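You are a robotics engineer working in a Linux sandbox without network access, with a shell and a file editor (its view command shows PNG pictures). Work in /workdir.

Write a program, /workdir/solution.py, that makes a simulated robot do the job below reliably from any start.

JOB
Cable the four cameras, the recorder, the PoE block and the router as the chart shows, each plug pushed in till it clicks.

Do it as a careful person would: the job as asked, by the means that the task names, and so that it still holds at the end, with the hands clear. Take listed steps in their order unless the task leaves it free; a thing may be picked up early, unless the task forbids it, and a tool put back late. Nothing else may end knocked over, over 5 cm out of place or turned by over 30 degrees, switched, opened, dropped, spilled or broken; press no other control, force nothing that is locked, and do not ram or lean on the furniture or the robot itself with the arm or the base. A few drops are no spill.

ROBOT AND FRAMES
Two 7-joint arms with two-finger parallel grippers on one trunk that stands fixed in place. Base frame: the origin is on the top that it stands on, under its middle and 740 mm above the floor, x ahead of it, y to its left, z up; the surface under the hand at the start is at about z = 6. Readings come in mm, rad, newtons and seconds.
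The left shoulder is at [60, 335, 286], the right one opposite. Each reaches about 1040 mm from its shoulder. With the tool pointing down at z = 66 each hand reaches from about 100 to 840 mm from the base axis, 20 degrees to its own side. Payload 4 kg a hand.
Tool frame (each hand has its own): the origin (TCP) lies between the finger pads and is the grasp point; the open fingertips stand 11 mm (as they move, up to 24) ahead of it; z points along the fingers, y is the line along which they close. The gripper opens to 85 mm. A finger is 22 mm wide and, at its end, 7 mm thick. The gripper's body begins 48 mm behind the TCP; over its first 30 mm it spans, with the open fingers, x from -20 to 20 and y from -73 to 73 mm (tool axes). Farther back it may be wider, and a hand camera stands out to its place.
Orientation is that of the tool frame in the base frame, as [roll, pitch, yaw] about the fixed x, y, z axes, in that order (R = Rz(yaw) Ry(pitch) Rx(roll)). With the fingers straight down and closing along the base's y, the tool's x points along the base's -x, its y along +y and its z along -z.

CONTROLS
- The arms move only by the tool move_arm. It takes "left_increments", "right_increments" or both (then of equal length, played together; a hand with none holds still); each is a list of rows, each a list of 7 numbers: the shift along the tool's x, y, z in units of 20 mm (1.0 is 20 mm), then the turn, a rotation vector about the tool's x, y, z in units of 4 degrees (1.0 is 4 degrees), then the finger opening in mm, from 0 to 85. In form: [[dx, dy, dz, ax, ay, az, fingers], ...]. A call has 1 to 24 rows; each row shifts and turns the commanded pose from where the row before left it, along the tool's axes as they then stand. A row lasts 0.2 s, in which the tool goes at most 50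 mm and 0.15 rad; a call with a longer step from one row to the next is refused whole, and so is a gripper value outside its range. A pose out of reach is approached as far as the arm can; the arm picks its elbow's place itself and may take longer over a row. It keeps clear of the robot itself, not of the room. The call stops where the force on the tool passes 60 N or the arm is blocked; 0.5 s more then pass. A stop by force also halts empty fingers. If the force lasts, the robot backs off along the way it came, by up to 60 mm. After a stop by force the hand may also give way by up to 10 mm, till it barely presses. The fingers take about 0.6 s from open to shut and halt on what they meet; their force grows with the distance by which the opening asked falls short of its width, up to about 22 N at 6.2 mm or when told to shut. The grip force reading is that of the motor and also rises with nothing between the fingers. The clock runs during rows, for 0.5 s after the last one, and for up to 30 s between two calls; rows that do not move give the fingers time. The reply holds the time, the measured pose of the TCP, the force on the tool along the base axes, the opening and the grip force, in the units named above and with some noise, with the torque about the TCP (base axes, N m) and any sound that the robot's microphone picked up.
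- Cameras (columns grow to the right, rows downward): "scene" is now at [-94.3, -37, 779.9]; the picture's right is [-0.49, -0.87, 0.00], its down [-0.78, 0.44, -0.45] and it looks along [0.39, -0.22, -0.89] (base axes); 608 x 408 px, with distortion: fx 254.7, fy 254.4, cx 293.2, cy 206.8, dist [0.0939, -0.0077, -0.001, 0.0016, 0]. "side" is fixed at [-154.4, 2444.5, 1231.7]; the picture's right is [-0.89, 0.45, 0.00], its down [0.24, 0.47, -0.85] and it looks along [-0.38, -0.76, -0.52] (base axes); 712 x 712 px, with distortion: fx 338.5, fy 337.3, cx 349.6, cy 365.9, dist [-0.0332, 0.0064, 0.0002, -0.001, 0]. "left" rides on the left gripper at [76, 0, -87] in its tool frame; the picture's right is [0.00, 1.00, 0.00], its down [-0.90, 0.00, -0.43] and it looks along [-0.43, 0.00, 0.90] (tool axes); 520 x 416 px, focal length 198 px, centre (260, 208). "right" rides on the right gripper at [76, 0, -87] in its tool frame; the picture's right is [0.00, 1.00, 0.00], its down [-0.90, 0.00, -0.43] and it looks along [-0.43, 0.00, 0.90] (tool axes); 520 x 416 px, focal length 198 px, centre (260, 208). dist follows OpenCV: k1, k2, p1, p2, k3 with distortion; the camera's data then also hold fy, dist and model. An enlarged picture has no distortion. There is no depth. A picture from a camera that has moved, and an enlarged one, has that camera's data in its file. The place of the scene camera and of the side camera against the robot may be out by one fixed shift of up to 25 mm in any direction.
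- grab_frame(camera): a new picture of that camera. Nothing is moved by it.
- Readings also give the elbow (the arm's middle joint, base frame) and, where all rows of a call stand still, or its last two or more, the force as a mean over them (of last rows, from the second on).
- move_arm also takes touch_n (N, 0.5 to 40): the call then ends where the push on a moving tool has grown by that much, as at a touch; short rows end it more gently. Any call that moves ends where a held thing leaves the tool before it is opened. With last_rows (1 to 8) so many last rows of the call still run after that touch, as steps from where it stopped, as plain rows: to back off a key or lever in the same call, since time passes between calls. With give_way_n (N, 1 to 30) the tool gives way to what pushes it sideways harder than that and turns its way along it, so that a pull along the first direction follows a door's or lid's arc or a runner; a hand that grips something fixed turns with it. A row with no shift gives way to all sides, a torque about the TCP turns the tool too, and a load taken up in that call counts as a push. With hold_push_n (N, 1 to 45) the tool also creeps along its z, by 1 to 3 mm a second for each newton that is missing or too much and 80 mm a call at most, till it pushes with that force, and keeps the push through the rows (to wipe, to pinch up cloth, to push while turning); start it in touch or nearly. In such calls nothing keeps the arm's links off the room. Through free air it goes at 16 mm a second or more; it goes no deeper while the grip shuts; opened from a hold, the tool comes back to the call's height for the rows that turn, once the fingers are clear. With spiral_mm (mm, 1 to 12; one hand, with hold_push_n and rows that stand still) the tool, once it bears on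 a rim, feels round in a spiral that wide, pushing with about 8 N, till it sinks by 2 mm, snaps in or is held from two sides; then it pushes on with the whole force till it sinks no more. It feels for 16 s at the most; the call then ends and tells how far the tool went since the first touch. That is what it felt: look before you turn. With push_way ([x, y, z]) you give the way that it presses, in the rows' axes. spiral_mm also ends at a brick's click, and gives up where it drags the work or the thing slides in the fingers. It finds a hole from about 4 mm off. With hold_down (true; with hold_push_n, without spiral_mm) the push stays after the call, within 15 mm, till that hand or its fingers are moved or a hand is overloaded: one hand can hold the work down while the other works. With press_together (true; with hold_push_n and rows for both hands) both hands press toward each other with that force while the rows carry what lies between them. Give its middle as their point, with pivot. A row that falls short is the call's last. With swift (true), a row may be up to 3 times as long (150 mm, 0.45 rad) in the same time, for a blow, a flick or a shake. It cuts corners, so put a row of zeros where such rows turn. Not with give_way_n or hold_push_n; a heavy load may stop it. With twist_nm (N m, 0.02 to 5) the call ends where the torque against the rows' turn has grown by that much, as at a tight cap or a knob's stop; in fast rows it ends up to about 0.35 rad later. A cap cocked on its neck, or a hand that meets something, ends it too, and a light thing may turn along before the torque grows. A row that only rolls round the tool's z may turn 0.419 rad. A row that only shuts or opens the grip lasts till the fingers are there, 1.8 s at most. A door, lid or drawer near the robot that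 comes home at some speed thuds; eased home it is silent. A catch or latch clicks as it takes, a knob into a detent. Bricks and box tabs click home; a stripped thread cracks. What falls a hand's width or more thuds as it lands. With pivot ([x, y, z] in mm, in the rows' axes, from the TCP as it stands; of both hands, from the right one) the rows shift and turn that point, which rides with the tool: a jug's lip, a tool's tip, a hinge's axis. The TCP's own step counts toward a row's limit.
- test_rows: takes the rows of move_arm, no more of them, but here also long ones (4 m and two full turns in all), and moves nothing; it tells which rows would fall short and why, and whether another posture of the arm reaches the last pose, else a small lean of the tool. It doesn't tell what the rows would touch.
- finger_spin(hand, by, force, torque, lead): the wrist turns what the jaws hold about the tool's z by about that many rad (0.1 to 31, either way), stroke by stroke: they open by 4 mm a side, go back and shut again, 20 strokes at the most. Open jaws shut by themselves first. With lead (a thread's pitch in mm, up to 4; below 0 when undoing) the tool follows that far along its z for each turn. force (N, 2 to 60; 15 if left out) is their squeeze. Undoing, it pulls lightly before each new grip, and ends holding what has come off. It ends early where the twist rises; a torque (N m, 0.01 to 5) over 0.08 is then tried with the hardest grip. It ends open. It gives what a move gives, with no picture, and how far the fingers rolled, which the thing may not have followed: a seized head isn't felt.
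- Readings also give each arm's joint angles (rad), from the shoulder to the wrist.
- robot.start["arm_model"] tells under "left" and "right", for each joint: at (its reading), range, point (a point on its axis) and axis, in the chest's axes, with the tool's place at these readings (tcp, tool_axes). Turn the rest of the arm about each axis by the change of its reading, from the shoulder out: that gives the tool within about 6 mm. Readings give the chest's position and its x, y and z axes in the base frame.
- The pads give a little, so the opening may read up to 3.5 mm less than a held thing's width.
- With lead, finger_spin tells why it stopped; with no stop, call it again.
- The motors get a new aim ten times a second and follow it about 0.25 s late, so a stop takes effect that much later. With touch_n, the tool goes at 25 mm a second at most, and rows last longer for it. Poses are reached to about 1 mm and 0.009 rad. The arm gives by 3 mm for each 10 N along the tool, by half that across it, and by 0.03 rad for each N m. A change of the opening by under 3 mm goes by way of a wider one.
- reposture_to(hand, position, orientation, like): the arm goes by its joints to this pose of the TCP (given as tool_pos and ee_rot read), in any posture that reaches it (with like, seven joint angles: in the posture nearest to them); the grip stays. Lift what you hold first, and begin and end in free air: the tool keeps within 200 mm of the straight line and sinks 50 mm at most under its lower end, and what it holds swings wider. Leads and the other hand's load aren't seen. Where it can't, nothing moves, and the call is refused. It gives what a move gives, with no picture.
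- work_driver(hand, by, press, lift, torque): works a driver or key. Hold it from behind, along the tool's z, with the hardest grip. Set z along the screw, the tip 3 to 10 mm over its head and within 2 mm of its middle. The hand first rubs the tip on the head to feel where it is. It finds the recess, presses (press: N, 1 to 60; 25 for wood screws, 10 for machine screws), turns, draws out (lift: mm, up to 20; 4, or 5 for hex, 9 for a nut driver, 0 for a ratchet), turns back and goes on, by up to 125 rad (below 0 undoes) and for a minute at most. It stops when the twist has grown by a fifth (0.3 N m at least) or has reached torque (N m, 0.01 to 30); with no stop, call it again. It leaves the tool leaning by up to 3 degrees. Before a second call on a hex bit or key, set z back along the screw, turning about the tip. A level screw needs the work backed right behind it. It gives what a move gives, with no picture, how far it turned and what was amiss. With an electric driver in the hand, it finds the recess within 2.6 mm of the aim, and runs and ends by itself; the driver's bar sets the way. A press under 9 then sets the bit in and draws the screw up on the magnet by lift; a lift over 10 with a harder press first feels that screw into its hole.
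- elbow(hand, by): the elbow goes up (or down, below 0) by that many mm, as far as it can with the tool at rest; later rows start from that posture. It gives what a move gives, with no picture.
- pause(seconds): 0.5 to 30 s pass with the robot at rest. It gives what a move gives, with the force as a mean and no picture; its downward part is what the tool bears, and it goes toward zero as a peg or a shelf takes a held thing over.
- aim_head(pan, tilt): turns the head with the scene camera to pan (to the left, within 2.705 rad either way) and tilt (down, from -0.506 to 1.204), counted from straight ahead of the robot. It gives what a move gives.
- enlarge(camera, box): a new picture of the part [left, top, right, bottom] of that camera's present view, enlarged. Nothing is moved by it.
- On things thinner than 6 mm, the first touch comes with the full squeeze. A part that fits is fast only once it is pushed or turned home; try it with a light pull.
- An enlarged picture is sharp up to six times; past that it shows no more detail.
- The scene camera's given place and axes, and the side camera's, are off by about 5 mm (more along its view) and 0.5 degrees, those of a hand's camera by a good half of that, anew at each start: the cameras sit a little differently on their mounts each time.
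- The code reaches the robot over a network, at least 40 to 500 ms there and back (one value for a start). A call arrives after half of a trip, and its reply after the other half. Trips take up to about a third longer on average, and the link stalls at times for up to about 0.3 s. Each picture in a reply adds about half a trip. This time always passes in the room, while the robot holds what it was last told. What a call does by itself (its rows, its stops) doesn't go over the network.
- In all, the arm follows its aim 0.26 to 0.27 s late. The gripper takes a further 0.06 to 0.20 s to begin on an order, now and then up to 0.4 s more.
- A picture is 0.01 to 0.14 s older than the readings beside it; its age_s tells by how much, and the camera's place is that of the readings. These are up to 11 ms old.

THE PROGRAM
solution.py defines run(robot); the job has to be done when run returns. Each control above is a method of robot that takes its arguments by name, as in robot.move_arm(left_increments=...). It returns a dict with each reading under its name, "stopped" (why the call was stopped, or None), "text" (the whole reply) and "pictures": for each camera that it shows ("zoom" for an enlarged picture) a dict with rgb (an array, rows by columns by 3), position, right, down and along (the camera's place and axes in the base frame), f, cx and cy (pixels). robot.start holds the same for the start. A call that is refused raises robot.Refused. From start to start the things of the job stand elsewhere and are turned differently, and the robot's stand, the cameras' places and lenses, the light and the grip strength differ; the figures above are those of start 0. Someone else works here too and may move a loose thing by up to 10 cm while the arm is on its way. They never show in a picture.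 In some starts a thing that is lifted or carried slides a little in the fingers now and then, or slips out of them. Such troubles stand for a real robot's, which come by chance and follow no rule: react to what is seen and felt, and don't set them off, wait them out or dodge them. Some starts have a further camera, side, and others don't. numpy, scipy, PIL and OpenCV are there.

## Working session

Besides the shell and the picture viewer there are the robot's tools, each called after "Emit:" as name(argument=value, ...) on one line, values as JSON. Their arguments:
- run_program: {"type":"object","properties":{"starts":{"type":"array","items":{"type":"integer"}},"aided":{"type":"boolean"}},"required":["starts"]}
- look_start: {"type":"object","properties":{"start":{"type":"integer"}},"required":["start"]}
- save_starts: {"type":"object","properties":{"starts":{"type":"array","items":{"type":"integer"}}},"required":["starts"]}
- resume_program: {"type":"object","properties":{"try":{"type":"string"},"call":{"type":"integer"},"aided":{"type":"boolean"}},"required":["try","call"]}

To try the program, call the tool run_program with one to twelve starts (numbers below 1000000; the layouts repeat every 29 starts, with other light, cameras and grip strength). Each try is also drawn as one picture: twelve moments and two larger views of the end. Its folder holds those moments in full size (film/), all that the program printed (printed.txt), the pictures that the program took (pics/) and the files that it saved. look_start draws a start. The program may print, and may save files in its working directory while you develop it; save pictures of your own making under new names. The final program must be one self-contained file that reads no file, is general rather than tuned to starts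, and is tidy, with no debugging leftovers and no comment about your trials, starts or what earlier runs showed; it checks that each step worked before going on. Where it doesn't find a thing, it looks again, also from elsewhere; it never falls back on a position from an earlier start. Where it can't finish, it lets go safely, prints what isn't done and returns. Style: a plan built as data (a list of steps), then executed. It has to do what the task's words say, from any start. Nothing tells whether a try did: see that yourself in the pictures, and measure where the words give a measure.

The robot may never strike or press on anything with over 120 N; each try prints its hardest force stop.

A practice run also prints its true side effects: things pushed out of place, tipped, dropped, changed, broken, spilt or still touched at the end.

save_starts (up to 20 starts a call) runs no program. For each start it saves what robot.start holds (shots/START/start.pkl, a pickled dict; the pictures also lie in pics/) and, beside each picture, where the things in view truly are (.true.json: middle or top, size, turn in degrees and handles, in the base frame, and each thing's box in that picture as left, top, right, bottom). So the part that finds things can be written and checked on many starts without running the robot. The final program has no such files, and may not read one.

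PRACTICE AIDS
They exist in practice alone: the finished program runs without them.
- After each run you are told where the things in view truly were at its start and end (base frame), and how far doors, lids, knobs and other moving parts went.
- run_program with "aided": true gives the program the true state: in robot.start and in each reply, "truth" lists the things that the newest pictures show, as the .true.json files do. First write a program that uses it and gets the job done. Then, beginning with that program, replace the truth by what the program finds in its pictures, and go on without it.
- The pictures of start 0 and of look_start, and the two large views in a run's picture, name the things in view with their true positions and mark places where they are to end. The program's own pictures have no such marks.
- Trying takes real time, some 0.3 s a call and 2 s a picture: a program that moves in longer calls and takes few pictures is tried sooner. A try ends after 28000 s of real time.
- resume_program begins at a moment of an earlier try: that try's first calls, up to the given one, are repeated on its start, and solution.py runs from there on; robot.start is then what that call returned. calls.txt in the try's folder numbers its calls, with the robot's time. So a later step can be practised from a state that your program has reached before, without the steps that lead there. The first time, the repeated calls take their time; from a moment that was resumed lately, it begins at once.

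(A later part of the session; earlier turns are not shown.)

```bash
cd /workdir && head -c 26000 src/g_job.py
```

```text
# ---------------------------------------------------------------- the robot at its bench

# The chart: each lead's colour and its two ports, the left one first.
CHART = {'white': ('camera A', 'recorder PoE 1'),
         'orange': ('camera C', 'recorder PoE 3'),
         'red': ('camera B', 'recorder PoE 2'),
         'black': ('recorder LAN', 'router 1'),
         'pink': ('PoE block 1', 'camera D'),
         'purple': ('router 2', 'PoE block uplink')}

SURVEY_X = -130                             # how far before the row the leads lie as a rule
TILES = [(SURVEY_X, y) for y in (-430, -160, 110)]   # three views along the row show the whole bench
LOOSE = 17.5                                # an opening at which a held socket can swivel in the fingers
STANDBY = Pose.at((-150, -30, 75), dip=20)  # where a plug waits while its socket is being taken hold of


def socket_place(name, y):
    """Where a socket lies at that y along the row, as far forward as its cable reaches."""
    return np.array([FEET - np.sqrt(CABLE ** 2 - (y - SOCKETS[name]) ** 2), y, SOCKET_AXIS])


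def place_of(port):
    return socket_place(port, (87 + SOCKETS[port]) / 2) if port in SOCKETS else np.array(PORTS[port], float)


class Cell:
    """The robot, what it last reported, and which ports have their plugs."""

    def __init__(self, robot):
        self.robot, self.reply, self.row, self.clicks, self.seated = robot, robot.start, None, 0, set()
        LOG[:] = [self]  #dev
        self.left, self.right = Arm(self, 'left'), Arm(self, 'right')
        self.left.other, self.right.other = self.right, self.left
        self.sockets = {name: Socket(self, name) for name in SOCKETS}

    def call(self, control, **arguments):
        if self.reply['time'] > CAP: note('CAP'); raise SystemExit  #dev
        try:
            reply = getattr(self.robot, control)(**arguments)
        except self.robot.Refused as refusal:
            note('   refused', str(refusal)[:200])  #dev
            raise Trouble(f'the robot refused {control}') from refusal
        self.n = getattr(self, "n", 0) + 1  #dev
        if control != 'enlarge': pickle.dump((self.n, control, arguments, {k: v for k, v in reply.items() if k not in ('pictures', 'truth', 'text', 'arm_model')}), open('trace.pkl', 'ab'))  #dev
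        if control != 'enlarge':
            self.reply = reply
        if reply.get('heard') not in (None, 'snap'): note('   HEARD', reply.get('heard'))  #dev
        self.clicks += 'snap' in str(reply.get('heard'))
        return reply

    def port(self, name):
        return self.row * Pose(place_of(name))

    def arms_for(self, y):
        """Both arms, the one that suits that y better first."""
        return sorted((self.left, self.right), key=lambda arm: arm.side * (100 - y) + 100 * arm.parked)

    def learn(self):
        """Finds the row of devices, and learns how each hand's camera sits."""
        arms = self.left, self.right
        for heading in (0, 25, -25):
            if all(arm.row is None for arm in arms):
                self.row = find_row([arm.look(arm.pose([0, 0, 200]), 2000) for arm in arms])
            note('row', self.row)  #dev
            try:
                for arm in arms:
                    if arm.row is None:
                        arm.other.park()
                        arm.learn_camera()
                return
            except Trouble as trouble:
                note('TROUBLE', trouble)  #dev
                for arm in arms:
                    arm.travel(arm.pose.at_height(350), hand_at((450, 200 * arm.side - 50, 350), heading))
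        raise Trouble('the recorder was not found')

    def survey(self, spot):
        """Looks down on the bench about that spot before the row."""
        middle = self.row([*np.clip(spot, (-220, -480), (SURVEY_X, 200)), 0])
        arm = self.arms_for(middle[1])[0]
        arm.other.park()
        arm.travel(arm.pose.at_height(max(arm.pose.p[2], 150)), hand_at(middle + (45, 0, 290)), opening=85)
        view = arm.look(middle, 500)
        keep(view, 'survey')  #dev
        return Scene(view, self.row, middle[:2] - (190, 250), middle[:2] + (190, 250), 1.0)

    def free(self, arm):
        """Puts down what a hand holds, a plug well before the ports, and lifts the hand clear."""
        with suppress(Trouble):
            if arm.load is not None:
                ahead = self.row.inverse()(arm.pose(arm.load.p))[0] + 60
                if arm.reading('opening') < 17 and ahead > 1:
                    arm.nudge(arm.pose.moved(x=-ahead), force=6)
                put_down(arm, 5.5)
        with suppress(Trouble):
            if arm.load is not None or arm.pose.p[2] < 70:
                arm.grip(min(85, max(arm.opening, arm.reading('opening') + 9)))
                arm.load = None
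            if arm.pose.p[2] < 140:
                rise(arm)

    def attempt(self, action, *arguments):
        """Tells whether the action worked; if it didn't, the hands let go safely."""
        try:
            action(*arguments)
            return True
        except Trouble as trouble:
            note('TROUBLE', trouble)  #dev
        except Exception: import traceback; note('TROUBLE CRASH', traceback.format_exc()[-600:])  #dev
        self.free(self.right)
        self.free(self.left)
        for arm in (self.left, self.right, self.left):
            if gap_between(self.left.body(), self.right.body()) < 30:
                with suppress(Trouble):
                    arm.park()
        return False


# ---------------------------------------------------------------- the two kinds of port

def plug_in(cell, arm, colour, name):
    """Pushes the held plug into a device's port."""
    def sight():
        port = arm.row * Pose(PORTS[name])
        arm.move(tip_to(arm, Port(port), -10))
        seen, score = OPENING.fit([see_held(arm, colour, 0.25)], port, (0, 2.5, 2.5, 0, 0, 0), (1.0, 0.6))
        note('opening', port.inverse() * seen, score)  #dev
        return Port((seen if score > 0.4 else port).moved(z=-0.9))   # a plug goes in along the opening's floor

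    push_in(arm, sight, 4)
    cell.seated.add(name)
    let_go(arm)


class Socket:
    """A bullet camera's loose socket, which the left hand handles."""

    def __init__(self, cell, name):
        self.cell, self.name, self.holder = cell, name, cell.left
        self.caught = False   # whether a cable is known to hold it back

    def find(self):
        """A view of the socket, its pose, and the other socket's if that shows."""
        arm, row, views, other = self.holder, self.cell.row, [], None
        for x, y, heading in ((95, 90, 0), (80, 150, -25), (80, 30, 25)):
            arm.travel(arm.pose.at_height(max(arm.pose.p[2], 190)), hand_at(row([x, y, 190]), heading), opening=85)
            views.append(arm.look(row([80, 90, 20]), 300))
            keep(views[-1], 'sockets')  #dev
            sockets = find_sockets(views[-1], row, 0.65 if heading else 0.35)   # from aside, a fallen socket shows its label too
            other = next((pose for name, pose in sockets.items() if name != self.name), other)
            if self.name in sockets:
                return views[-1], sockets[self.name], other
        fallen = other and find_fallen_socket(views, row, other)
        if fallen is None:
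            raise Trouble(f'the socket of {self.name} was not found')
        return views[0], fallen, other

    def place(self, y):
        return self.cell.row * Pose(socket_place(self.name, y))

    def route(self, socket, lean):
        """The hand's way to the socket, and with that to where it is held."""
        hand, place = socket * socket_hold(lean), self.place(87)
        return [hand.ahead(z=-140), hand.ahead(z=-50), hand, hand.moved(z=30), place.moved(z=30) * socket_hold(lean),
                place * socket_hold(lean), place * socket_hold(HOLDER_LEAN + 6)]

    def has_room(self, poses, margin):
        """Whether the hand keeps that far from the devices in those poses."""
        balls = np.vstack([hand_balls(pose) for pose in poses])
        return (room_at(self.cell.row.inverse()(balls[:, :3])) - balls[:, 3]).min() > margin

    def lean_for(self, socket):
        """A lean at which the hand has room to take the socket, or None."""
        to_row = self.cell.row.inverse()
        if room_at(to_row(socket([(x, y, 15) for x in (3, 25) for y in (-27, 27)]))).min() < 1:
            return None
        leans = (20, 28, 10, 38) if to_row(socket.p)[0] > 125 else (10, 0, 20, -20, 40)
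        return next((lean for lean in leans if self.holder.can(self.route(socket, lean))), None)

    def slide(self, socket):
        """Slides the socket, under the shut fingers' tips, forward and away from the devices beside it."""
        arm, (x, y, _) = self.holder, self.cell.row.inverse()(socket.p)
        lean = 25 * (x > 100)
        top = tips_at(socket(LABEL + 2 * X) + lean / 3 * X, lean, 0)
        way = self.cell.row.R @ np.clip((max(10, min(x - 15, 70)) - x, 87 + np.clip(87 - y, -12, 12) - y, 0), -45, 45)
        arm.travel(top.ahead(z=-110), top.ahead(z=-40), then=[top, top.moved(*way)], opening=0)
        arm.nudge(top.moved(z=12), force=4)
        arm.nudge(top.moved(z=-4), force=3, mm=2.5)
        note('SLIDE', x, y, way, arm.pose.p - top.p)  #dev
        arm.nudge(arm.aim.moved(z=-1.2), arm.aim.moved(*way).moved(z=-1.2), force=9, mm=4)
        note('slid', arm.pose.p - top.p, arm.reading('contact_force'))  #dev
        arm.nudge(arm.pose.ahead(z=-40), force=8)

    def tip_over(self, socket):
        """Rolls a fallen socket label up, as a finger rolls a die by its top; tells whether there was room for that."""
        arm, heading = self.holder, socket.heading + socket.angles[2]
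        edge = Pose.at(socket.level()(BODY), heading).ahead(10).at_height(0)   # on this it rolls
        arc = [edge(turn(Y, angle) @ (-6, 0, 21)) for angle in range(0, 73, 9)]
        for back, lean in ((0, 20), (180, -20), (0, 6), (180, -6)):
            corner = Pose.at(edge.R[:, 0] * 11 * np.cos(np.radians(lean)), heading + back) * tips_at((0, 0, 0), lean, 0)
            top, *way = (corner.moved(*point) for point in arc)
            if room_at(self.cell.row.inverse()(edge([20, 0, 15]))) > 0 and self.has_room([top, way[-1]], 0) and arm.can([top.moved(z=110), *way]):
                break
        else:
            return False
        arm.travel(top.moved(z=110), top.moved(z=50), then=way, opening=0)
        arm.nudge(top.moved(z=10), force=4)
        arm.nudge(top.moved(z=-3), force=2, mm=1.5)
        higher = arm.pose.p[2] - top.p[2]
        note('TIP OVER', self.cell.row.inverse() * socket, back, lean, arm.pose.p - top.p, arm.reading('contact_force'))  #dev
        keep(arm.look(socket(BODY), 110), 'tip')  #dev
        arm.nudge(*(pose.moved(z=higher - 1) for pose in (top, *way)), force=9, mm=1.5)
        note('tipped', arm.pose.p - way[-1].p, arm.reading('contact_force'))  #dev
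        keep(arm.look(socket(BODY), 110), 'tipped')  #dev
        away = arm.aim.moved(*edge.R @ (12, 0, 9))
        arm.nudge(away, away.moved(z=45), force=8, mm=4)
        return True

    def make_room(self):
        """Finds the socket, righting and sliding it till the hand can take it; gives what find does, and the hand's lean."""
        for moves_left in (3, 2, 1, 0):
            view, socket, other = self.find()
            if abs(socket.angles[2]) > 80 and moves_left > 1 and self.tip_over(socket):
                continue
            lean = self.lean_for(socket.level())
            if lean is not None:
                return view, socket, other, lean
            if moves_left:
                self.slide(socket.level())
        raise Trouble(f'the hand has no room at the socket of {self.name}')

    def grip(self, socket, other, lean, rolled):
        """A grip from above or, where the other socket lies close by, by sliding in between the two."""
        def crowding(x, opening):
            if other is None:
                return 0
            body = np.abs(socket.inverse()(other(grid((0, 30), (-10, 11)))) - (14 + x) * X)
            return ((body[:, 0] < 13) & (body[:, 1] < opening / 2 + 11)).sum() / 8

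        hold, wide = socket_hold(lean), 35 if rolled else 28
        entries = [Entry(crowding(0, wide), wide)]
        for x, opening in ((26, 22), (38, 14), (-27, 14)):
            way = [hold.moved(x), hold.moved(x / 2)]
            if self.has_room([socket * way[0].moved(z=z) for z in (0, 32)], 3 if rolled else -3):
                entries.append(Entry(2 + (x < 0) + crowding(x, opening), opening, way))
        return Grip(hold, 21, 3, sorted(entries, key=lambda entry: entry.cost)[:3])

    def approach(self, view, socket, lean):
        """Brings the hand over the socket; gives its pose after a closer look."""
        arm, route = self.holder, self.route(socket.level(), lean)
        arm.travel(route[0], then=route[1:], opening=34)
        if not arm.nudge(route[1], force=5):
            raise Trouble(f'the way to the socket of {self.name} is blocked')
        if abs(socket.angles[2]) > 80:
            return socket
        views = [view, arm.look(socket(LABEL), 90)]
        keep(views[1], 'socket')  #dev
        socket, score = fit_socket(views, socket, (6, 4, 8, 25, 15, 12), 320)
        note('socket near', self.cell.row.inverse() * socket, score, 'lean', lean)  #dev
        if score < 0.4:
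            raise Trouble(f'the socket of {self.name} is no longer where it was seen')
        return socket

    def as_gripped(self, socket, lean):
        """The socket's pose once the fingers have squared it up; the hand rolls with it as far as there is room."""
        roll, middle = socket.angles[2], socket(BODY)
        resting = 10 * np.abs(turn(X, roll * (abs(roll) > 12))[2]).sum()
        middle[2] = middle[2] if middle[2] > resting + 2 else resting
        tilts = np.arange(min(abs(roll) - 6, 40), 5, -4) if 12 < abs(roll) < 80 else []
        *rolled, level = (Pose.at(middle, socket.heading, 0, tilt * np.sign(roll)).ahead(*-BODY) for tilt in (*tilts, 0))
        for pose in rolled:
            way = [pose * socket_hold(lean).moved(z=z) for z in (32, 16, 0)]
            if self.has_room(way, 4) and self.holder.can_now(way):
                return pose
        return level

    def take(self):
        """Takes the socket just off the bench; gives the other socket's pose if that shows."""
        view, socket, other, lean = self.make_room()
        arm, socket = self.holder, self.approach(view, socket, lean)
        rolled, socket = abs(socket.angles[2]) > 12, self.as_gripped(socket, lean)
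        note('gripped as', rolled, self.cell.row.inverse() * socket)  #dev
        take(arm, socket, self.grip(socket, other, lean, rolled), shut=0 if rolled or self.caught else LOOSE, spare=4.5 * rolled)
        arm.load = Pose(arm.load.p * (1, 0, 1), socket_hold(lean).R.T)
        carry(arm, [socket.moved(z=32)])
        return other

    def draw_to(self, goal, forces):
        """Draws the held socket to the goal, giving its cable slack where that catches; tells whether it got there."""
        for force in forces:
            if self.holder.nudge(goal * self.holder.load.inverse(), force=force):
                return True
            self.holder.nudge(self.holder.pose.moved(x=20), force=10)
        return False

    def check_caught(self):
        """A socket that lies right behind the other one has that one's cable in its opening."""
        self.holder.other.park()
        _, socket, other = self.find()
        self.caught = other is not None and np.linalg.norm(other(45 * X) - socket.p) < 25

    def pull_free(self):
        """Works the held socket off a cable that is caught in its opening."""
        y = 87 + 0.65 * (SOCKETS[self.name] - 87)
        self.draw_to(self.cell.row * Pose.at((82, y, 88), dip=20), (17, 17, 17))
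        keep(self.holder.look(self.holder.pose.p, 200), 'raised')  #dev
        self.caught = not self.draw_to(self.place(y).at_height(35), (17, 17, 17, 20, 20, 24, 24, 28))
        note('PULLED', not self.caught)  #dev
        keep(self.holder.look(self.holder.pose.p, 200), 'parted')  #dev

    def set_down(self, scene, colour, other):
        """Lays the held socket flat on the bench, clear of the other one and of the leads."""
        def crowding(y):
            place = self.place(y)
            cost = scene.covered(place, (-45, 30), (-17, 18), but=colour) / 10 + abs(y - place_of(self.name)[1]) / 10
            if other is not None:
                taken = other(grid((-45 if self.cell.seated & SOCKETS.keys() else 0, 50), (0, 1)))
                cost += 2 * max(0, 34 - cdist(place(grid((-20, 30), (0, 1))), taken).min())
            return cost + max(0, abs(y - 87) - 18) / 3

        arm, choices = self.holder, list(range(57, 118, 6))
        while choices:
            y = min(choices, key=crowding)
            choices = [later for later in choices if abs(later - y) > 15]
            if not self.draw_to(self.place(y).moved(z=30), (7, 7, 7)):
                self.caught = True
                raise Trouble(f'the cable of {self.name} is caught')
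            height = put_down(arm, SOCKET_AXIS)
            note('landed', self.cell.row.inverse() * arm.pose * arm.load, arm.reading('contact_force'))  #dev
            if height < SOCKET_AXIS + 3:
                arm.nudge(arm.aim.moved(y=np.clip(y, 69, 105) - y), force=6, mm=5)
                arm.move(arm.aim.moved(x=5 * (arm.reading('contact_force')[0] > 2.2)), mm=5)
                return
            arm.nudge(arm.aim.moved(z=25), force=8)
        raise Trouble(f'the socket of {self.name} found no flat place')

    def hold(self, scene, colour):
        """Holds the socket on the bench, facing forward, with the hand leaning out of the plug's way."""
        arm, other = self.holder, self.take()
        if self.caught:
            self.pull_free()
        self.set_down(scene, colour, other)
        if arm.reading('opening') > 23.5:
            raise Trouble(f'the socket of {self.name} was gripped by its edges')
        if arm.opening != LOOSE:
            arm.move(arm.aim.moved(x=4), mm=5)
            arm.grip(LOOSE)
        socket = arm.aim * arm.load
        self.lean_over(socket)
        self.flatten((socket.at_height(SOCKET_AXIS) * socket_hold(HOLDER_LEAN)).p[2] - 3.7)
        note('pressed', socket.inverse() * arm.pose * socket_hold(HOLDER_LEAN).inverse(), arm.reading('contact_force'))  #dev
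        arm.load = arm.pose.inverse() * socket.at_height(SOCKET_AXIS)
        arm.grip(0)
        self.see()

    def lean_over(self, socket):
        """Swivels the hand about the socket, which lies loosely in its fingers."""
        for raised in (0, 1, 2):
            leans = np.linspace(lean_of(self.holder.aim.inverse() * socket), HOLDER_LEAN, 7)[1:]
            if self.holder.nudge(*(socket.moved(z=raised) * socket_hold(lean) for lean in leans), force=12, mm=12):
                return
        raise Trouble(f'the hand could not lean over the socket of {self.name}')

    def flatten(self, height):
        """Presses the socket, which has tipped with the hand, flat on the bench; the hand sinks to that height meanwhile."""
        for _ in range(11):
            self.holder.move(self.holder.aim.moved(z=-1.5), mm=1, rest=3)
            note('   press', self.holder.pose.p[2], self.holder.reading('contact_force'))  #dev
            force = self.holder.reading('contact_force')[2]
            if force > (8 if self.holder.pose.p[2] < height else 19):
                break
        self.holder.move(self.holder.aim.moved(z=max(1.5, (force - 5) / 3)), mm=1, rest=3)

    def see(self):
        """Measures how the socket lies in the holder's fingers; gives the view."""
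        holder = self.holder
        expected = (holder.pose * holder.load).level().at_height(SOCKET_AXIS)
        view = holder.look(expected([-5, 0, 5]), 85)
        keep(view, 'holder', load=(holder.load.p, holder.load.R))  #dev
        socket, score = SOCKET.fit([view], expected, (9, 2, 0, 0, 0, 4), (1.5, 0.7))
        socket, share = SOCKET.refine([view], socket, socket, (3, 3, 0.01, 0.01, 0.01, 2))
        front = (socket.inverse() * holder.pose)([11, 0, fingertips(21)])[0]
        note('socket held', expected.inverse() * socket, score, share, 'front', front)  #dev
        if score < 0.4 or front < -2.5 or not 18.5 < holder.reading('opening') < 23.5:
            raise Trouble(f'the socket of {self.name} does not sit well in the fingers')
        holder.load = holder.pose.inverse() * socket
        return view

    def sight(self, arm, colour):
        """The socket's port by the plug hand's readings: the holder sees how far it is, the plug hand how high."""
        holder = self.holder
        arm.move(tip_to(arm, Port(holder.pose * holder.load), -9))
        behind, above = see_held(arm, colour, 0.25), self.see()
        plug, latch = arm.pose * arm.load, with_latch(Pattern(), 1.0)
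        seen, score = latch.fit([above], plug, (6, 4, 0, 0, 0, 0), (1.2, 0.6))
        seen, share = latch.refine([above], seen, seen, (3, 3, 0.01, 0.01, 0.01, 0.5))
        note('plug from holder', plug.inverse() * seen, score, share)  #dev
        port = (holder.pose * holder.load).moved(*(plug(TIP * X) - seen(TIP * X)) * (score > 0.3))
        seen, score = NOTCH.fit([behind], port.moved(z=2), (0, 2, 5, 0, 0, 0), (0.8, 0.5))
        note('notch', port.inverse() * seen, score)  #dev
        return Port(seen if score > 0.58 else port.moved(z=0.5), holder)

    def join(self, arm, colour, scene):
        """Pushes the plug that the arm holds into the socket, and lays the two where the other socket has room."""
        for tries_left in (4, 3, 2, 1, 0):
            try:
                self.hold(scene, colour)
                socket = self.holder.pose * self.holder.load
                carry(arm, [socket.ahead(-TIP - 45, 0, 30), socket.ahead(-TIP - 10)])
                push_in(arm, lambda: self.sight(arm, colour), 2)
                break
            except Trouble as trouble:
                note('TROUBLE', trouble)  #dev
                if not tries_left or arm.load is None:
                    raise
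            plug = arm.aim * arm.load
            if plug.p[2] < 60:
                carry(arm, [plug.ahead(-25), plug.ahead(-50).at_height(45), self.cell.row * STANDBY])
            self.cell.free(self.holder)
            see_held(arm, colour)
        self.cell.seated.add(self.name)
        let_go(self.holder)
        rise(self.holder)
        for name in SOCKETS.keys() - self.cell.seated:
            self.make_way(arm, socket, self.cell.sockets[name])
        self.holder.park()
        let_go(arm)

    def make_way(self, arm, socket, other):
        """Takes the socket aside by its plug, so that the other one has room in the middle."""
        y, aside = self.cell.row.inverse()(socket.p)[1], 52
        with suppress(Trouble):
            other_x, other_y, _ = self.cell.row.inverse()(other.find()[1](BODY))
            if other_y < y if other_x < 90 else y > 90:
                aside = 125
        arm.nudge(arm.aim.moved(z=12), arm.aim.moved(x=4, y=aside - y, z=12), force=7)
        put_down(arm, SOCKET_AXIS)


# ---------------------------------------------------------------- a lead on its way

HANG = 320   # a lead that is held this high by one plug hangs clear of the bench
PORT_LEANS, RELAY_LEANS = (0, -10, 12), (0, -12, 15, -25, 28, -38)
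PLUG_LINE = np.outer([-30, -18, -5, 8], X)

Trip = namedtuple('Trip', 'arm lean lookout way')
Pick = namedtuple('Pick', 'cost plug port kind trip')   # with no trip to its port, the plug is only laid elsewhere


def side_of(colour, port):
    """On which side of the plug for that port the other one lies: 1 for its left."""
    return -1 if port == CHART[colour][0] else 1


def rest_of(colour, port):
    """Where, in the row's frame, the other plug comes to rest while only that port has its plug."""
    side = side_of(colour, port)
    return Pose.at(place_of(port) + (-52, 123 * side, 0), 20 * side).at_height(5)


def loop_of(colour):
    """Roughly where a lead lies once both its plugs are in."""
    left, right = (place_of(port)[1] for port in CHART[colour])
    around = np.linspace(0, np.pi, 60)
    depth = np.sqrt(180 ** 2 - (0.6 * (left - right)) ** 2)
    return np.column_stack([-depth * np.sqrt(np.abs(np.sin(around))), right + (left - right) * np.cos(around / 2) ** 2])


def within(point, colours):
    """Whether a point in the row's frame lies within the loop of one of those leads."""
    return any(cv2.pointPolygonTest(loop_of(colour).astype(np.float32), point[:2].tolist(), False) > 0 for colour in colours)


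def laid(goal, aside):
    """A plug's way down to the goal from that far aside, on which its hanging lead falls into a U on that side."""
    return [goal.level().ahead(40, aside).at_height(250), goal]


def landing(goal, aside):
    """The points that the other plug passes over meanwhile."""
    side = np.sign(aside)
    first, last = (-43, aside + 72 * side, 0), (-22, side * max(113, abs(aside) + 79), 0)
    return goal.level()(np.linspace(first, last, 4)[:, None] + PLUG_LINE @ turn(Z, 20 * side).T).reshape(-1, 3)


def toppled(goal, side):
    """The way down for a lead that is held by its cable: that hangs on its edge, and is led over to lie on that side."""
    return [goal.ahead(y=120 * side).at_height(230), goal.ahead(y=57 * side).at_height(110), goal]


def swung(start, goal, swing):
    """A plug's way low over the bench, turning by swing, and down to the goal."""
    return [Pose.at(start.p + (goal.p - start.p) * u, start.heading + swing * u, goal.angles[1] * u).at_height(70)
            for u in np.linspace(0, 1, 2 + int(abs(swing) / 60))] + [goal]


def lookouts(plug, lean):
    """The hand's poses for a look down on a plug, the better one first."""
    return [hand_at(plug.level()([55, 0, 0]), plug.heading, min(lean, 0)).at_height(128), poised(plug, lean).at_height(128)]


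def poised(plug, lean):
    """The hand's pose before it com
```

```bash
cd /workdir && tail -c +26001 src/g_job.py
```

```text
es down on a plug, from which it sees that from behind."""
    return (plug.level() * plug_hold(lean)).moved(z=45)


def come_over(arm, route):
    """Brings a hand down to the beginning of a route."""
    arm.other.park()
    arm.travel(arm.pose.at_height(max(arm.pose.p[2], 110)), route[0].at_height(110), route[0], then=route[1:])


class Lead:
    def __init__(self, cell, colour):
        self.cell, self.colour, self.ports = cell, colour, CHART[colour]
        self.home = np.array([SURVEY_X, np.mean([place_of(port)[1] for port in self.ports])])
        self.last_seen = self.home   # the middle of the view that shows its loose plugs best
        self.tried = []

    @property
    def open_ports(self):
        return [port for port in self.ports if port not in self.cell.seated]

    @property
    def anchor(self):
        """The port that one end is in already, if any."""
        return next((self.cell.port(port) for port in self.ports if port in self.cell.seated), None)

    def other_port(self, port):
        return self.ports[port == self.ports[0]]

    def is_due(self, port):
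        """A loose socket gets its plug last, for it couldn't hold the lead in place."""
        return port not in SOCKETS or self.anchor is not None

    # ------------------------------------------------------------ finding it

    def is_anchored_at(self, point):
        ports = [self.cell.port(port) for port in self.ports if port in self.cell.seated - SOCKETS.keys()]
        return any((np.abs(port.inverse()(point)[:2]) < (45, 9)).all() for port in ports)

    def loose_plugs(self, scene):
        """(score, pose) for the plugs that still lack their ports."""
        return [(score, plug) for score, plug in scene.plugs(self.colour)
                if score > 0.5 or not self.is_anchored_at(plug(BOOT * X))][:len(self.open_ports)]

    def note_place(self, points):
        self.last_seen = np.minimum(self.cell.row.inverse()(points).mean(0)[:2] - (50, 0), (SURVEY_X, FAR))

    def look_for(self):
        """The scene about the lead's ports, the scene that shows the lead best, and its loose plugs in that."""
        def is_near(a, b, mm):
            return np.linalg.norm((a - b) * (1.5, 1)) < mm

        tiles = sorted(np.array(TILES), key=lambda spot: abs(spot[1] - self.last_seen[1]))
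        spots, visited, sights = [self.home, self.last_seen, *tiles], [], []
        while spots and len(sights) < 6:
            spot = spots.pop(0)
            if any(is_near(spot, other, 90) for other in visited):
                continue
            scene = self.cell.survey(spot)
            plugs, points = self.loose_plugs(scene), scene.plan.points[scene.lead(self.colour)]
            note('plugs', self.colour, [(round(float(score), 2), self.cell.row.inverse() * plug) for score, plug in plugs])  #dev
            plain = [plug.p for score, plug in plugs if score > PLAIN]
            visited.append(spot)
            shown = len(points) > 600 or any(score > 0.53 for score, _ in plugs)
            sights.append(((shown, len(plain), len(points)), scene, plugs))
            if shown:
                self.note_place(plain or points + 50 * X)
                if plain and is_near(self.last_seen, spot, 160 if len(plain) == len(self.open_ports) else 90):
                    break
                spots = [self.last_seen, *([] if plain else spots)]
        return sights[0][1], *max(sights, key=lambda sight: sight[0])[1:]

    def port_for(self, scene, plug, others):
        """The port for a plug, by the leg of the lead's U that it ends, and whether that is plain to see."""
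        if self.anchor is not None:
            return self.open_ports[0], True
        offset = (plug.inverse()(others[0].p)[1] - others[0].inverse()(plug.p)[1]) / 4 if others else scene.offset(self.colour, plug)
        return self.ports[int(offset > 0)], abs(offset) > 15

    # ------------------------------------------------------------ choosing what to do

    def swing(self, plug, port):
        """How far the plug is to turn on its way, so that the lead ends without a loop."""
        heading = wrapped(plug.heading - self.cell.row.heading)
        if self.anchor is None:
            return -heading
        bent = 90 if plug.p[1] > self.anchor.p[1] else 270
        return (0 if port == self.ports[0] else 360) - (bent + wrapped(heading - bent))

    def trip(self, plug, way, arms, leans):
        """How the plug can be picked up and taken along the way, or None."""
        hands = sorted(itertools.product(arms, leans), key=lambda hand: 20 * arms.index(hand[0]) + abs(hand[1]))
        for rank, (arm, lean) in itertools.product((0, 1), hands):
            lookout = lookouts(plug, lean)[rank]
            if arm.can([lookout, poised(plug, lean), *(pose * plug_hold(lean) for pose in (lying(plug), *way))]):
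                return Trip(arm, lean, lookout, way)
        return None

    def lifted(self, plug, way_down):
        """A plug's way when its whole lead goes along; that is first drawn forward from under any lead that is in its ports."""
        spot, way = self.cell.row.inverse()(plug.p), []
        spans = [[place_of(port)[1] for port in ports] for ports in CHART.values() if self.cell.seated & set(ports)]
        if -230 < spot[0] < -30 and any(right - 30 < spot[1] < left + 30 for left, right in spans):
            plug = plug.level().moved(x=-25 - spot[0]).at_height(100)
            way = [plug]
        turned = Pose(plug.p, way_down[0].R).moved(x=min(0, way_down[0].p[0] - plug.p[0]))
        return [*way, *(pose.level().at_height(HANG) for pose in (plug, turned, way_down[0])), *way_down]

    def best_landing(self, home, port):
        """How much room the other plug has when the lead is laid before that port, and from how far aside to lay it."""
        room, goal = home.room(but=self.colour), self.cell.port(port).ahead(-TIP - 20)
        return max((min(28, home.plan.value(room, landing(goal, aside)).min()) - abs(abs(aside) - 45) / 10, aside)
                   for aside in side_of(self.colour, port) * np.array([15, 30, 45, 60]))

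    def trip_to(self, plug, port, aside):
        """How the plug can be taken from the bench to a stop before its port, and then into that; or None."""
        inside = self.cell.port(port).ahead(SEATED - TIP)
        stop = self.cell.row * STANDBY if port in SOCKETS else inside.ahead(-SEATED - 10)
        if self.anchor is None:
            way = [*self.lifted(plug, laid(stop.ahead(-10).at_height(45), aside)), stop, inside]
        else:
            way = [*swung(plug, stop, self.swing(plug, port)), inside]
        if port in SOCKETS:
            return self.trip(plug, way, [self.cell.right], [JOIN_LEAN])
        return self.trip(plug, way, self.cell.arms_for((plug.p[1] + inside.p[1]) / 2), PORT_LEANS)

    def is_trapped(self, plug):
        """Whether a plug lies within the loop of a lead that is in its ports."""
        return within(self.cell.row.inverse()(plug.p), [colour for colour, ports in CHART.items() if self.cell.seated >= set(ports)])

    def picks(self, home, scene, plugs):
        """The ways to get hold of the lead, each with a cost."""
        trapped = any(self.is_trapped(plug) for _, plug in plugs)
        for score, plug in plugs:
            port, sure = self.port_for(scene, plug, [other for plain, other in plugs if other is not plug and plain > PLAIN])
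            room, aside = self.best_landing(home, port)
            trip = self.trip_to(plug, port, aside) if sure and self.is_due(port) else None
            cost = 3 * (score < PLAIN) + min(9, boot_grip(scene, plug, self.colour, trip.lean if trip else 0).entries[0].cost)
            if trip is None:
                cost += 6
            elif self.anchor is None:
                cost += abs(trip.lean) / 20 + min(4, (28 - room) / 5) + 4 * (trapped and not self.is_trapped(plug))
            yield Pick(cost, plug, port, 'boot', trip)
            yield Pick(11 + 3 * (score < PLAIN), plug, port, 'cable', None)
            yield Pick(15, plug, port, 'tow', None)
        for end in scene.cable_ends(self.colour):
            if self.anchor is None or np.linalg.norm(end.p - self.anchor.p) > 50:
                yield Pick(16, end, self.port_for(scene, end, [])[0], 'end', None)

    def choose(self, picks):
        """The cheapest pick, shunning what was tried in vain."""
        def cost(pick):
            return pick.cost + 4 * sum(np.linalg.norm(pick.plug.p - old.plug.p) < 15 and pick.kind == old.kind for old in self.tried)

        pick = min(picks, key=cost, default=None)
        if pick is None:
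            raise Trouble(f'the {self.colour} lead was not found')
        note('pick', cost(pick), pick.port, self.cell.row.inverse() * pick.plug, pick.kind, pick.trip and (pick.trip.arm.name, pick.trip.lean))  #dev
        self.tried.append(pick)
        return pick

    # ------------------------------------------------------------ doing it

    def look_down(self, plug, trip):
        """The scene close around a plug."""
        arm = trip.arm
        arm.other.park()
        arm.travel(arm.pose.at_height(max(arm.pose.p[2], 150)), trip.lookout.at_height(150), trip.lookout, opening=28,
                   then=[poised(plug, trip.lean), *(pose * plug_hold(trip.lean) for pose in (lying(plug), *trip.way))])
        middle = plug([-20, 0, 0])
        view = arm.look(middle, 210)
        keep(view, 'above_' + self.colour, guess=(plug.p, plug.R))  #dev
        return Scene(view, self.cell.row, middle[:2] - 85, middle[:2] + 85, 0.5)

    def inspect(self, scene, plug, trip):
        """Looks at a plug from behind as well; gives its pose, and whether its latch is up."""
        near = [pose for _, pose in scene.plugs(self.colour) if np.linalg.norm(pose.p - plug.p) < 25
                and abs(wrapped(pose.heading - plug.heading)) < 30]
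        if not near:
            raise Trouble(f'the {self.colour} plug is no longer where it was seen')
        trip.arm.move(poised(near[0], trip.lean), rest=1)
        views = [scene.view, trip.arm.look(near[0].p, 90)]
        keep(views[1], 'behind_' + self.colour, guess=(near[0].p, near[0].R))  #dev
        pattern = plug_pattern(self.colour, 1.2)
        plug, score = pattern.fit(views, near[0].moved(z=3), (5, 4, 6, 15, 15, 8), (1.5, 0.7))
        plug, share = pattern.refine(views, plug, plug, (5, 5, 5, 10, 10, 10))
        latch = with_latch(Pattern(), 1.2).scores(views, plug, np.zeros((1, 6)), 0.7)[0]
        note('inspect', self.colour, self.cell.row.inverse() * plug, score, share, latch)  #dev
        return (plug, True) if latch > 0.27 else (near[0], False)

    def advance(self):
        """Takes a loose plug into its port, or else lays it so that this can be done."""
        note('ADVANCE', self.colour, self.open_ports, 'call', getattr(self.cell, 'n', 0))  #dev
        home, wide, plugs = self.look_for()
        _, plug, port, kind, direct = self.choose(self.picks(home, wide, plugs))
        trip = direct or self.trip(plug, [], self.cell.arms_for(plug.p[1]), RELAY_LEANS)
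        if trip is None or kind == 'tow':
            return self.tow(wide, plug, port)
        scene, upside_down = self.look_down(plug, trip), kind == 'end'
        if kind == 'boot':
            plug, latch_up = self.inspect(scene, plug, trip)
            if not latch_up:
                kind, upside_down = 'cable', not scene.is_crossed(plug, self.colour, 0)
        if kind == 'boot' and direct:
            self.connect(trip, scene, plug, port, home)
        else:
            port = self.other_port(port) if upside_down and self.anchor is None else port
            grip_on = boot_grip if kind == 'boot' else cable_grip
            self.relay(wide, scene, plug, port, (grip_on(scene, plug, self.colour, lean) for lean in RELAY_LEANS))

    def connect(self, trip, scene, plug, port, home):
        """Picks a plug up and pushes it into its port."""
        arm = trip.arm
        pick_up(arm, scene, plug, self.colour, boot_grip(scene, plug, self.colour, trip.lean))
        see_held(arm, self.colour)
        if port in SOCKETS and lean_of(arm.load) < JOIN_LEAN - 6:
            raise Trouble(f'the {self.colour} plug has turned in the fingers')
        carry(arm, trip.way[:-1], then=trip.way[-1:])
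        self.last_seen = self.home
        if port in SOCKETS:
            self.cell.sockets[port].join(arm, self.colour, home)
        else:
            plug_in(self.cell, arm, self.colour, port)
        note('SEATED', self.colour, port)  #dev

    def relay(self, wide, scene, plug, port, grips):
        """Lays a plug at a clear place, as the one for that port."""
        start = lying(plug)
        hands = ((arm, grip) for grip in grips if grip for arm in self.cell.arms_for(start.p[1]))
        hands = list(itertools.islice(((arm, grip) for arm, grip in hands if arm.can([start * grip.hold])), 4))
        for spot, (arm, grip) in itertools.product(self.clear_spots(wide, plug, port), hands):
            over = spot.moved(z=20)
            if self.anchor is not None:
                way = swung(start, over, wrapped(spot.heading - start.heading))
            else:
                side = side_of(self.colour, port)
                way = self.lifted(start, laid(over, 35 * side) if grip.width > 10 else toppled(over, side))
            route = [pose * grip.hold for pose in (start.moved(z=45), start, *way, spot)]
            if arm.can(route):
                break
        else:
            return self.tow(wide, plug, port)
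        note('RELAY', arm.name, grip.width, lean_of(grip.hold.inverse()), 'to', self.cell.row.inverse() * spot, port)  #dev
        come_over(arm, route)
        pick_up(arm, scene, plug, self.colour, grip)
        self.note_place([spot.p])
        carry(arm, way, then=[spot])
        put_down(arm, 5.5)
        let_go(arm)

    def tow(self, scene, plug, port):
        """Draws the lead by its cable, so that a plug which cannot be got at comes out onto the open bench."""
        def awkwardness(place):
            return abs(np.linalg.norm(place.p - plug.p) - 70) / 25 + scene.covered(place, (-14, 15), (-22, 23), but=self.colour) / 10

        def is_near_plug(place):
            return 45 < np.linalg.norm(place.p - plug.p) < (np.linalg.norm(place.p - self.anchor.p) if self.anchor else FAR)

        places = sorted(filter(is_near_plug, scene.cable_places(self.colour)), key=awkwardness)
        goal = self.cell.row * rest_of(self.colour, self.other_port(port)) if self.anchor else self.cell.port(port).ahead(-70)
        way = (goal.ahead(-45).p - plug.p) * (1, 0.4, 0)
        way *= np.clip(np.linalg.norm(way), 50, 120) / np.linalg.norm(way)
        for arm, lean, place, heading in itertools.product(self.cell.arms_for(plug.p[1]), (0, -28, 28, -42, 42), places, (0, 180)):
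            start, grip = Pose.at(place.p, place.heading + heading), Grip(tips_at((0, 0, LOW - 5), lean, 5), 5, 4, [Entry(0, 24)])
            drawn = [start.moved(z=15), start.moved(*way).moved(z=15)]
            route = [pose * grip.hold for pose in (start.moved(z=45), start, *drawn)]
            arm.other.park()
            if arm.can(route):
                break
        else:
            raise Trouble(f'no hand reaches the {self.colour} lead')
        note('TOW', arm.name, lean, self.cell.row.inverse() * start, way)  #dev
        come_over(arm, route)
        take(arm, start, grip)
        self.note_place([plug.p + way])
        carry(arm, drawn)
        put_down(arm, 5.5)
        let_go(arm)

    def clear_spots(self, scene, plug, port):
        """Poses at which the plug would lie free, the best for its way to the port first."""
        room, goal = scene.room(but=self.colour), self.cell.port(port).ahead(-75)
        if self.anchor is not None:
            rest = self.cell.row * rest_of(self.colour, self.other_port(port))
            spots = [rest.ahead(x, y) for x in (0, -30, -60) for y in (0, -20, 20)]
            return sorted(spots, key=lambda spot: -min(28, scene.plan.value(room, spot(PLUG_LINE)).min()))
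        points = scene.plan.points[::12, ::12].reshape(-1, 3)
        points = points[np.abs(self.cell.row.inverse()(points)[:, 0] + 105) < 60]
        lines = np.vstack([PLUG_LINE, PLUG_LINE + (-22, 114 * side_of(self.colour, port), 0)])
        spots, chosen = [], []
        for part in (1, 0.7, 0.4):
            facing = Pose.at((0, 0, 0), plug.heading + np.clip(self.swing(plug, port) * part, -130, 130))
            clear = scene.plan.value(room, points[:, None] + facing(lines)).min(1)
            worth = np.minimum(clear, 28) - np.linalg.norm(points - goal.p, axis=1) / 12 + 4 * part
            spots += [(value, facing.moved(*point)) for value, point in zip(worth, points)]
        for _, spot in sorted(spots, key=lambda entry: -entry[0]):
            if len(chosen) < 24 and all(np.linalg.norm(spot.p - other.p) + abs(wrapped(spot.heading - other.heading)) > 45
                                        for other in chosen):
                chosen.append(spot)
        return chosen


# ---------------------------------------------------------------- the plan

Step = namedtuple('Step', 'action arguments')

# Pairs of leads of which the first is better plugged in before the second, and how much that counts.
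RATHER_FIRST = {('orange', 'red'): 100, ('orange', 'white'): 4, ('white', 'red'): 6, ('black', 'pink'): 3}

# A loose lead in the row's frame: its left and right boot (None if hidden), its points, and how much of others lies on it.
Lie = namedtuple('Lie', 'boots points under')


def hindrance(lies, colour, earlier):
    """How hard a lead is to deal with when the earlier ones are plugged in and the rest still lie loose."""
    def crowding(point, things, reach):
        return 1 if point is None else np.clip((reach - cdist([point], np.vstack([[(FAR, FAR)], *things])).min()) / 16, 0, 1)

    later = set(CHART) - earlier - {colour}
    cost = sum(RATHER_FIRST.get((colour, other), 0) for other in earlier)
    if colour not in lies:
        return cost + len(later)
    loops, loose = [loop_of(other) for other in earlier], [lies[other].points for other in later if other in lies]
    boots = [max(9 * crowding(boot, loops, 35), 5 * crowding(boot, loose, 26)) for boot in lies[colour].boots]
    cost += sum(max(within(boot, [other]), crowding(boot, [loop_of(other)], 22))
                for boot in lies[colour].boots if boot is not None for other in earlier) ** 2
    rests = [rest_of(colour, port)(-10 * X)[:2] for port in CHART[colour]]
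    rests = [6 * crowding(rest, loops, 34) + 3 * crowding(rest, loose, 26) for rest in rests]
    cost += min(sum(lies[colour].under[other] for other in later) / 8, 5)
    if CHART[colour][0] not in SOCKETS:
        return cost + min(np.add(boots, rests))
    before_sockets = any(((points[:, 0] > -55) & (np.abs(points[:, 1] - 86) < 35)).any() for points in loose)
    return cost + min(boots[0] + 4, boots[1]) + rests[1] + 4 * before_sockets


class Job:
    def __init__(self, robot):
        self.cell = Cell(robot)
        self.leads = {colour: Lead(self.cell, colour) for colour in CHART}

    def see_leads(self):
        """How each lead lies, from the view that shows it best."""
        lies, ranks, to_row = {}, {}, self.cell.row.inverse()
        for spot in TILES:
            scene = self.cell.survey(spot)
            for colour, lead in self.leads.items():
                plugs = [plug for score, plug in scene.plugs(colour)[:2] if score > PLAIN]
                boots = {lead.port_for(scene, plug, [other for other in plugs if other is not plug])[0]: to_row(plug(BOOT * X))[:2]
                         for plug in plugs}
                rank = len(boots), -sum(abs(y - spot[1]) for _, y in boots.values())
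                if rank > ranks.get(colour, (0, 0)):
                    ranks[colour] = rank
                    lead.note_place([plug.p for plug in plugs])
                    lies[colour] = Lie([boots.get(port) for port in lead.ports],
                                       to_row(scene.plan.points[scene.lead(colour)])[::7, :2], scene.lying_on(colour))
        return lies

    def make_plan(self):
        """The steps: the leads in the order that hinders least, a look over the work, and what is left."""
        lies = self.see_leads()
        self.cell.attempt(self.cell.sockets['camera C'].check_caught)
        costs = {(colour, earlier): hindrance(lies, colour, earlier) for colour in CHART for count in range(len(CHART))
                 for earlier in map(frozenset, itertools.combinations(set(CHART) - {colour}, count))}
        order = min(itertools.permutations(CHART),
                    key=lambda order: sum(costs[colour, frozenset(order[:i])] for i, colour in enumerate(order)))
        note('PLAN', [(colour, round(float(costs[colour, frozenset(order[:i])]), 1)) for i, colour in enumerate(order)])  #dev
        connecting = [Step(self.connect, (colour,)) for colour in order]
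        checking = [Step(self.cell.attempt, (self.check, spot)) for spot in TILES]
        return [*connecting * 3, *checking, *connecting * 3]

    def connect(self, colour):
        """Works on a lead till it is in, or has failed twice."""
        lead, failures = self.leads[colour], 0
        for _ in range(5):
            if lead.open_ports and failures < 2:
                failures += not self.cell.attempt(lead.advance)

    def check(self, spot):
        """Takes back each port about that spot which is empty while a plug of its lead lies loose."""
        scene = self.cell.survey(spot)
        for colour, ports in CHART.items():
            empty = {port for port in ports if port in PORTS and scene.is_empty(self.cell.port(port), colour)}
            if empty & self.cell.seated: note('EMPTY', colour, empty)  #dev
            if empty & self.cell.seated and any(score > 0.5 for score, _ in scene.plugs(colour)):
                self.cell.seated -= empty


CAP = 2100  #dev
def run(robot):
    job = Job(robot)
    try:
        job.cell.learn()
        for step in job.make_plan():
            step.action(*step.arguments)
    except Trouble as trouble:
        print(trouble)
    for arm in (job.cell.left, job.cell.right):
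        job.cell.free(arm)
        with suppress(Trouble):
            arm.park()
    missing = [f'{colour} to {port}' for colour, lead in job.leads.items() for port in lead.open_ports]
    note('END', missing)  #dev
    print('not done: ' + ', '.join(missing) if missing else 'all plugs are in')
```

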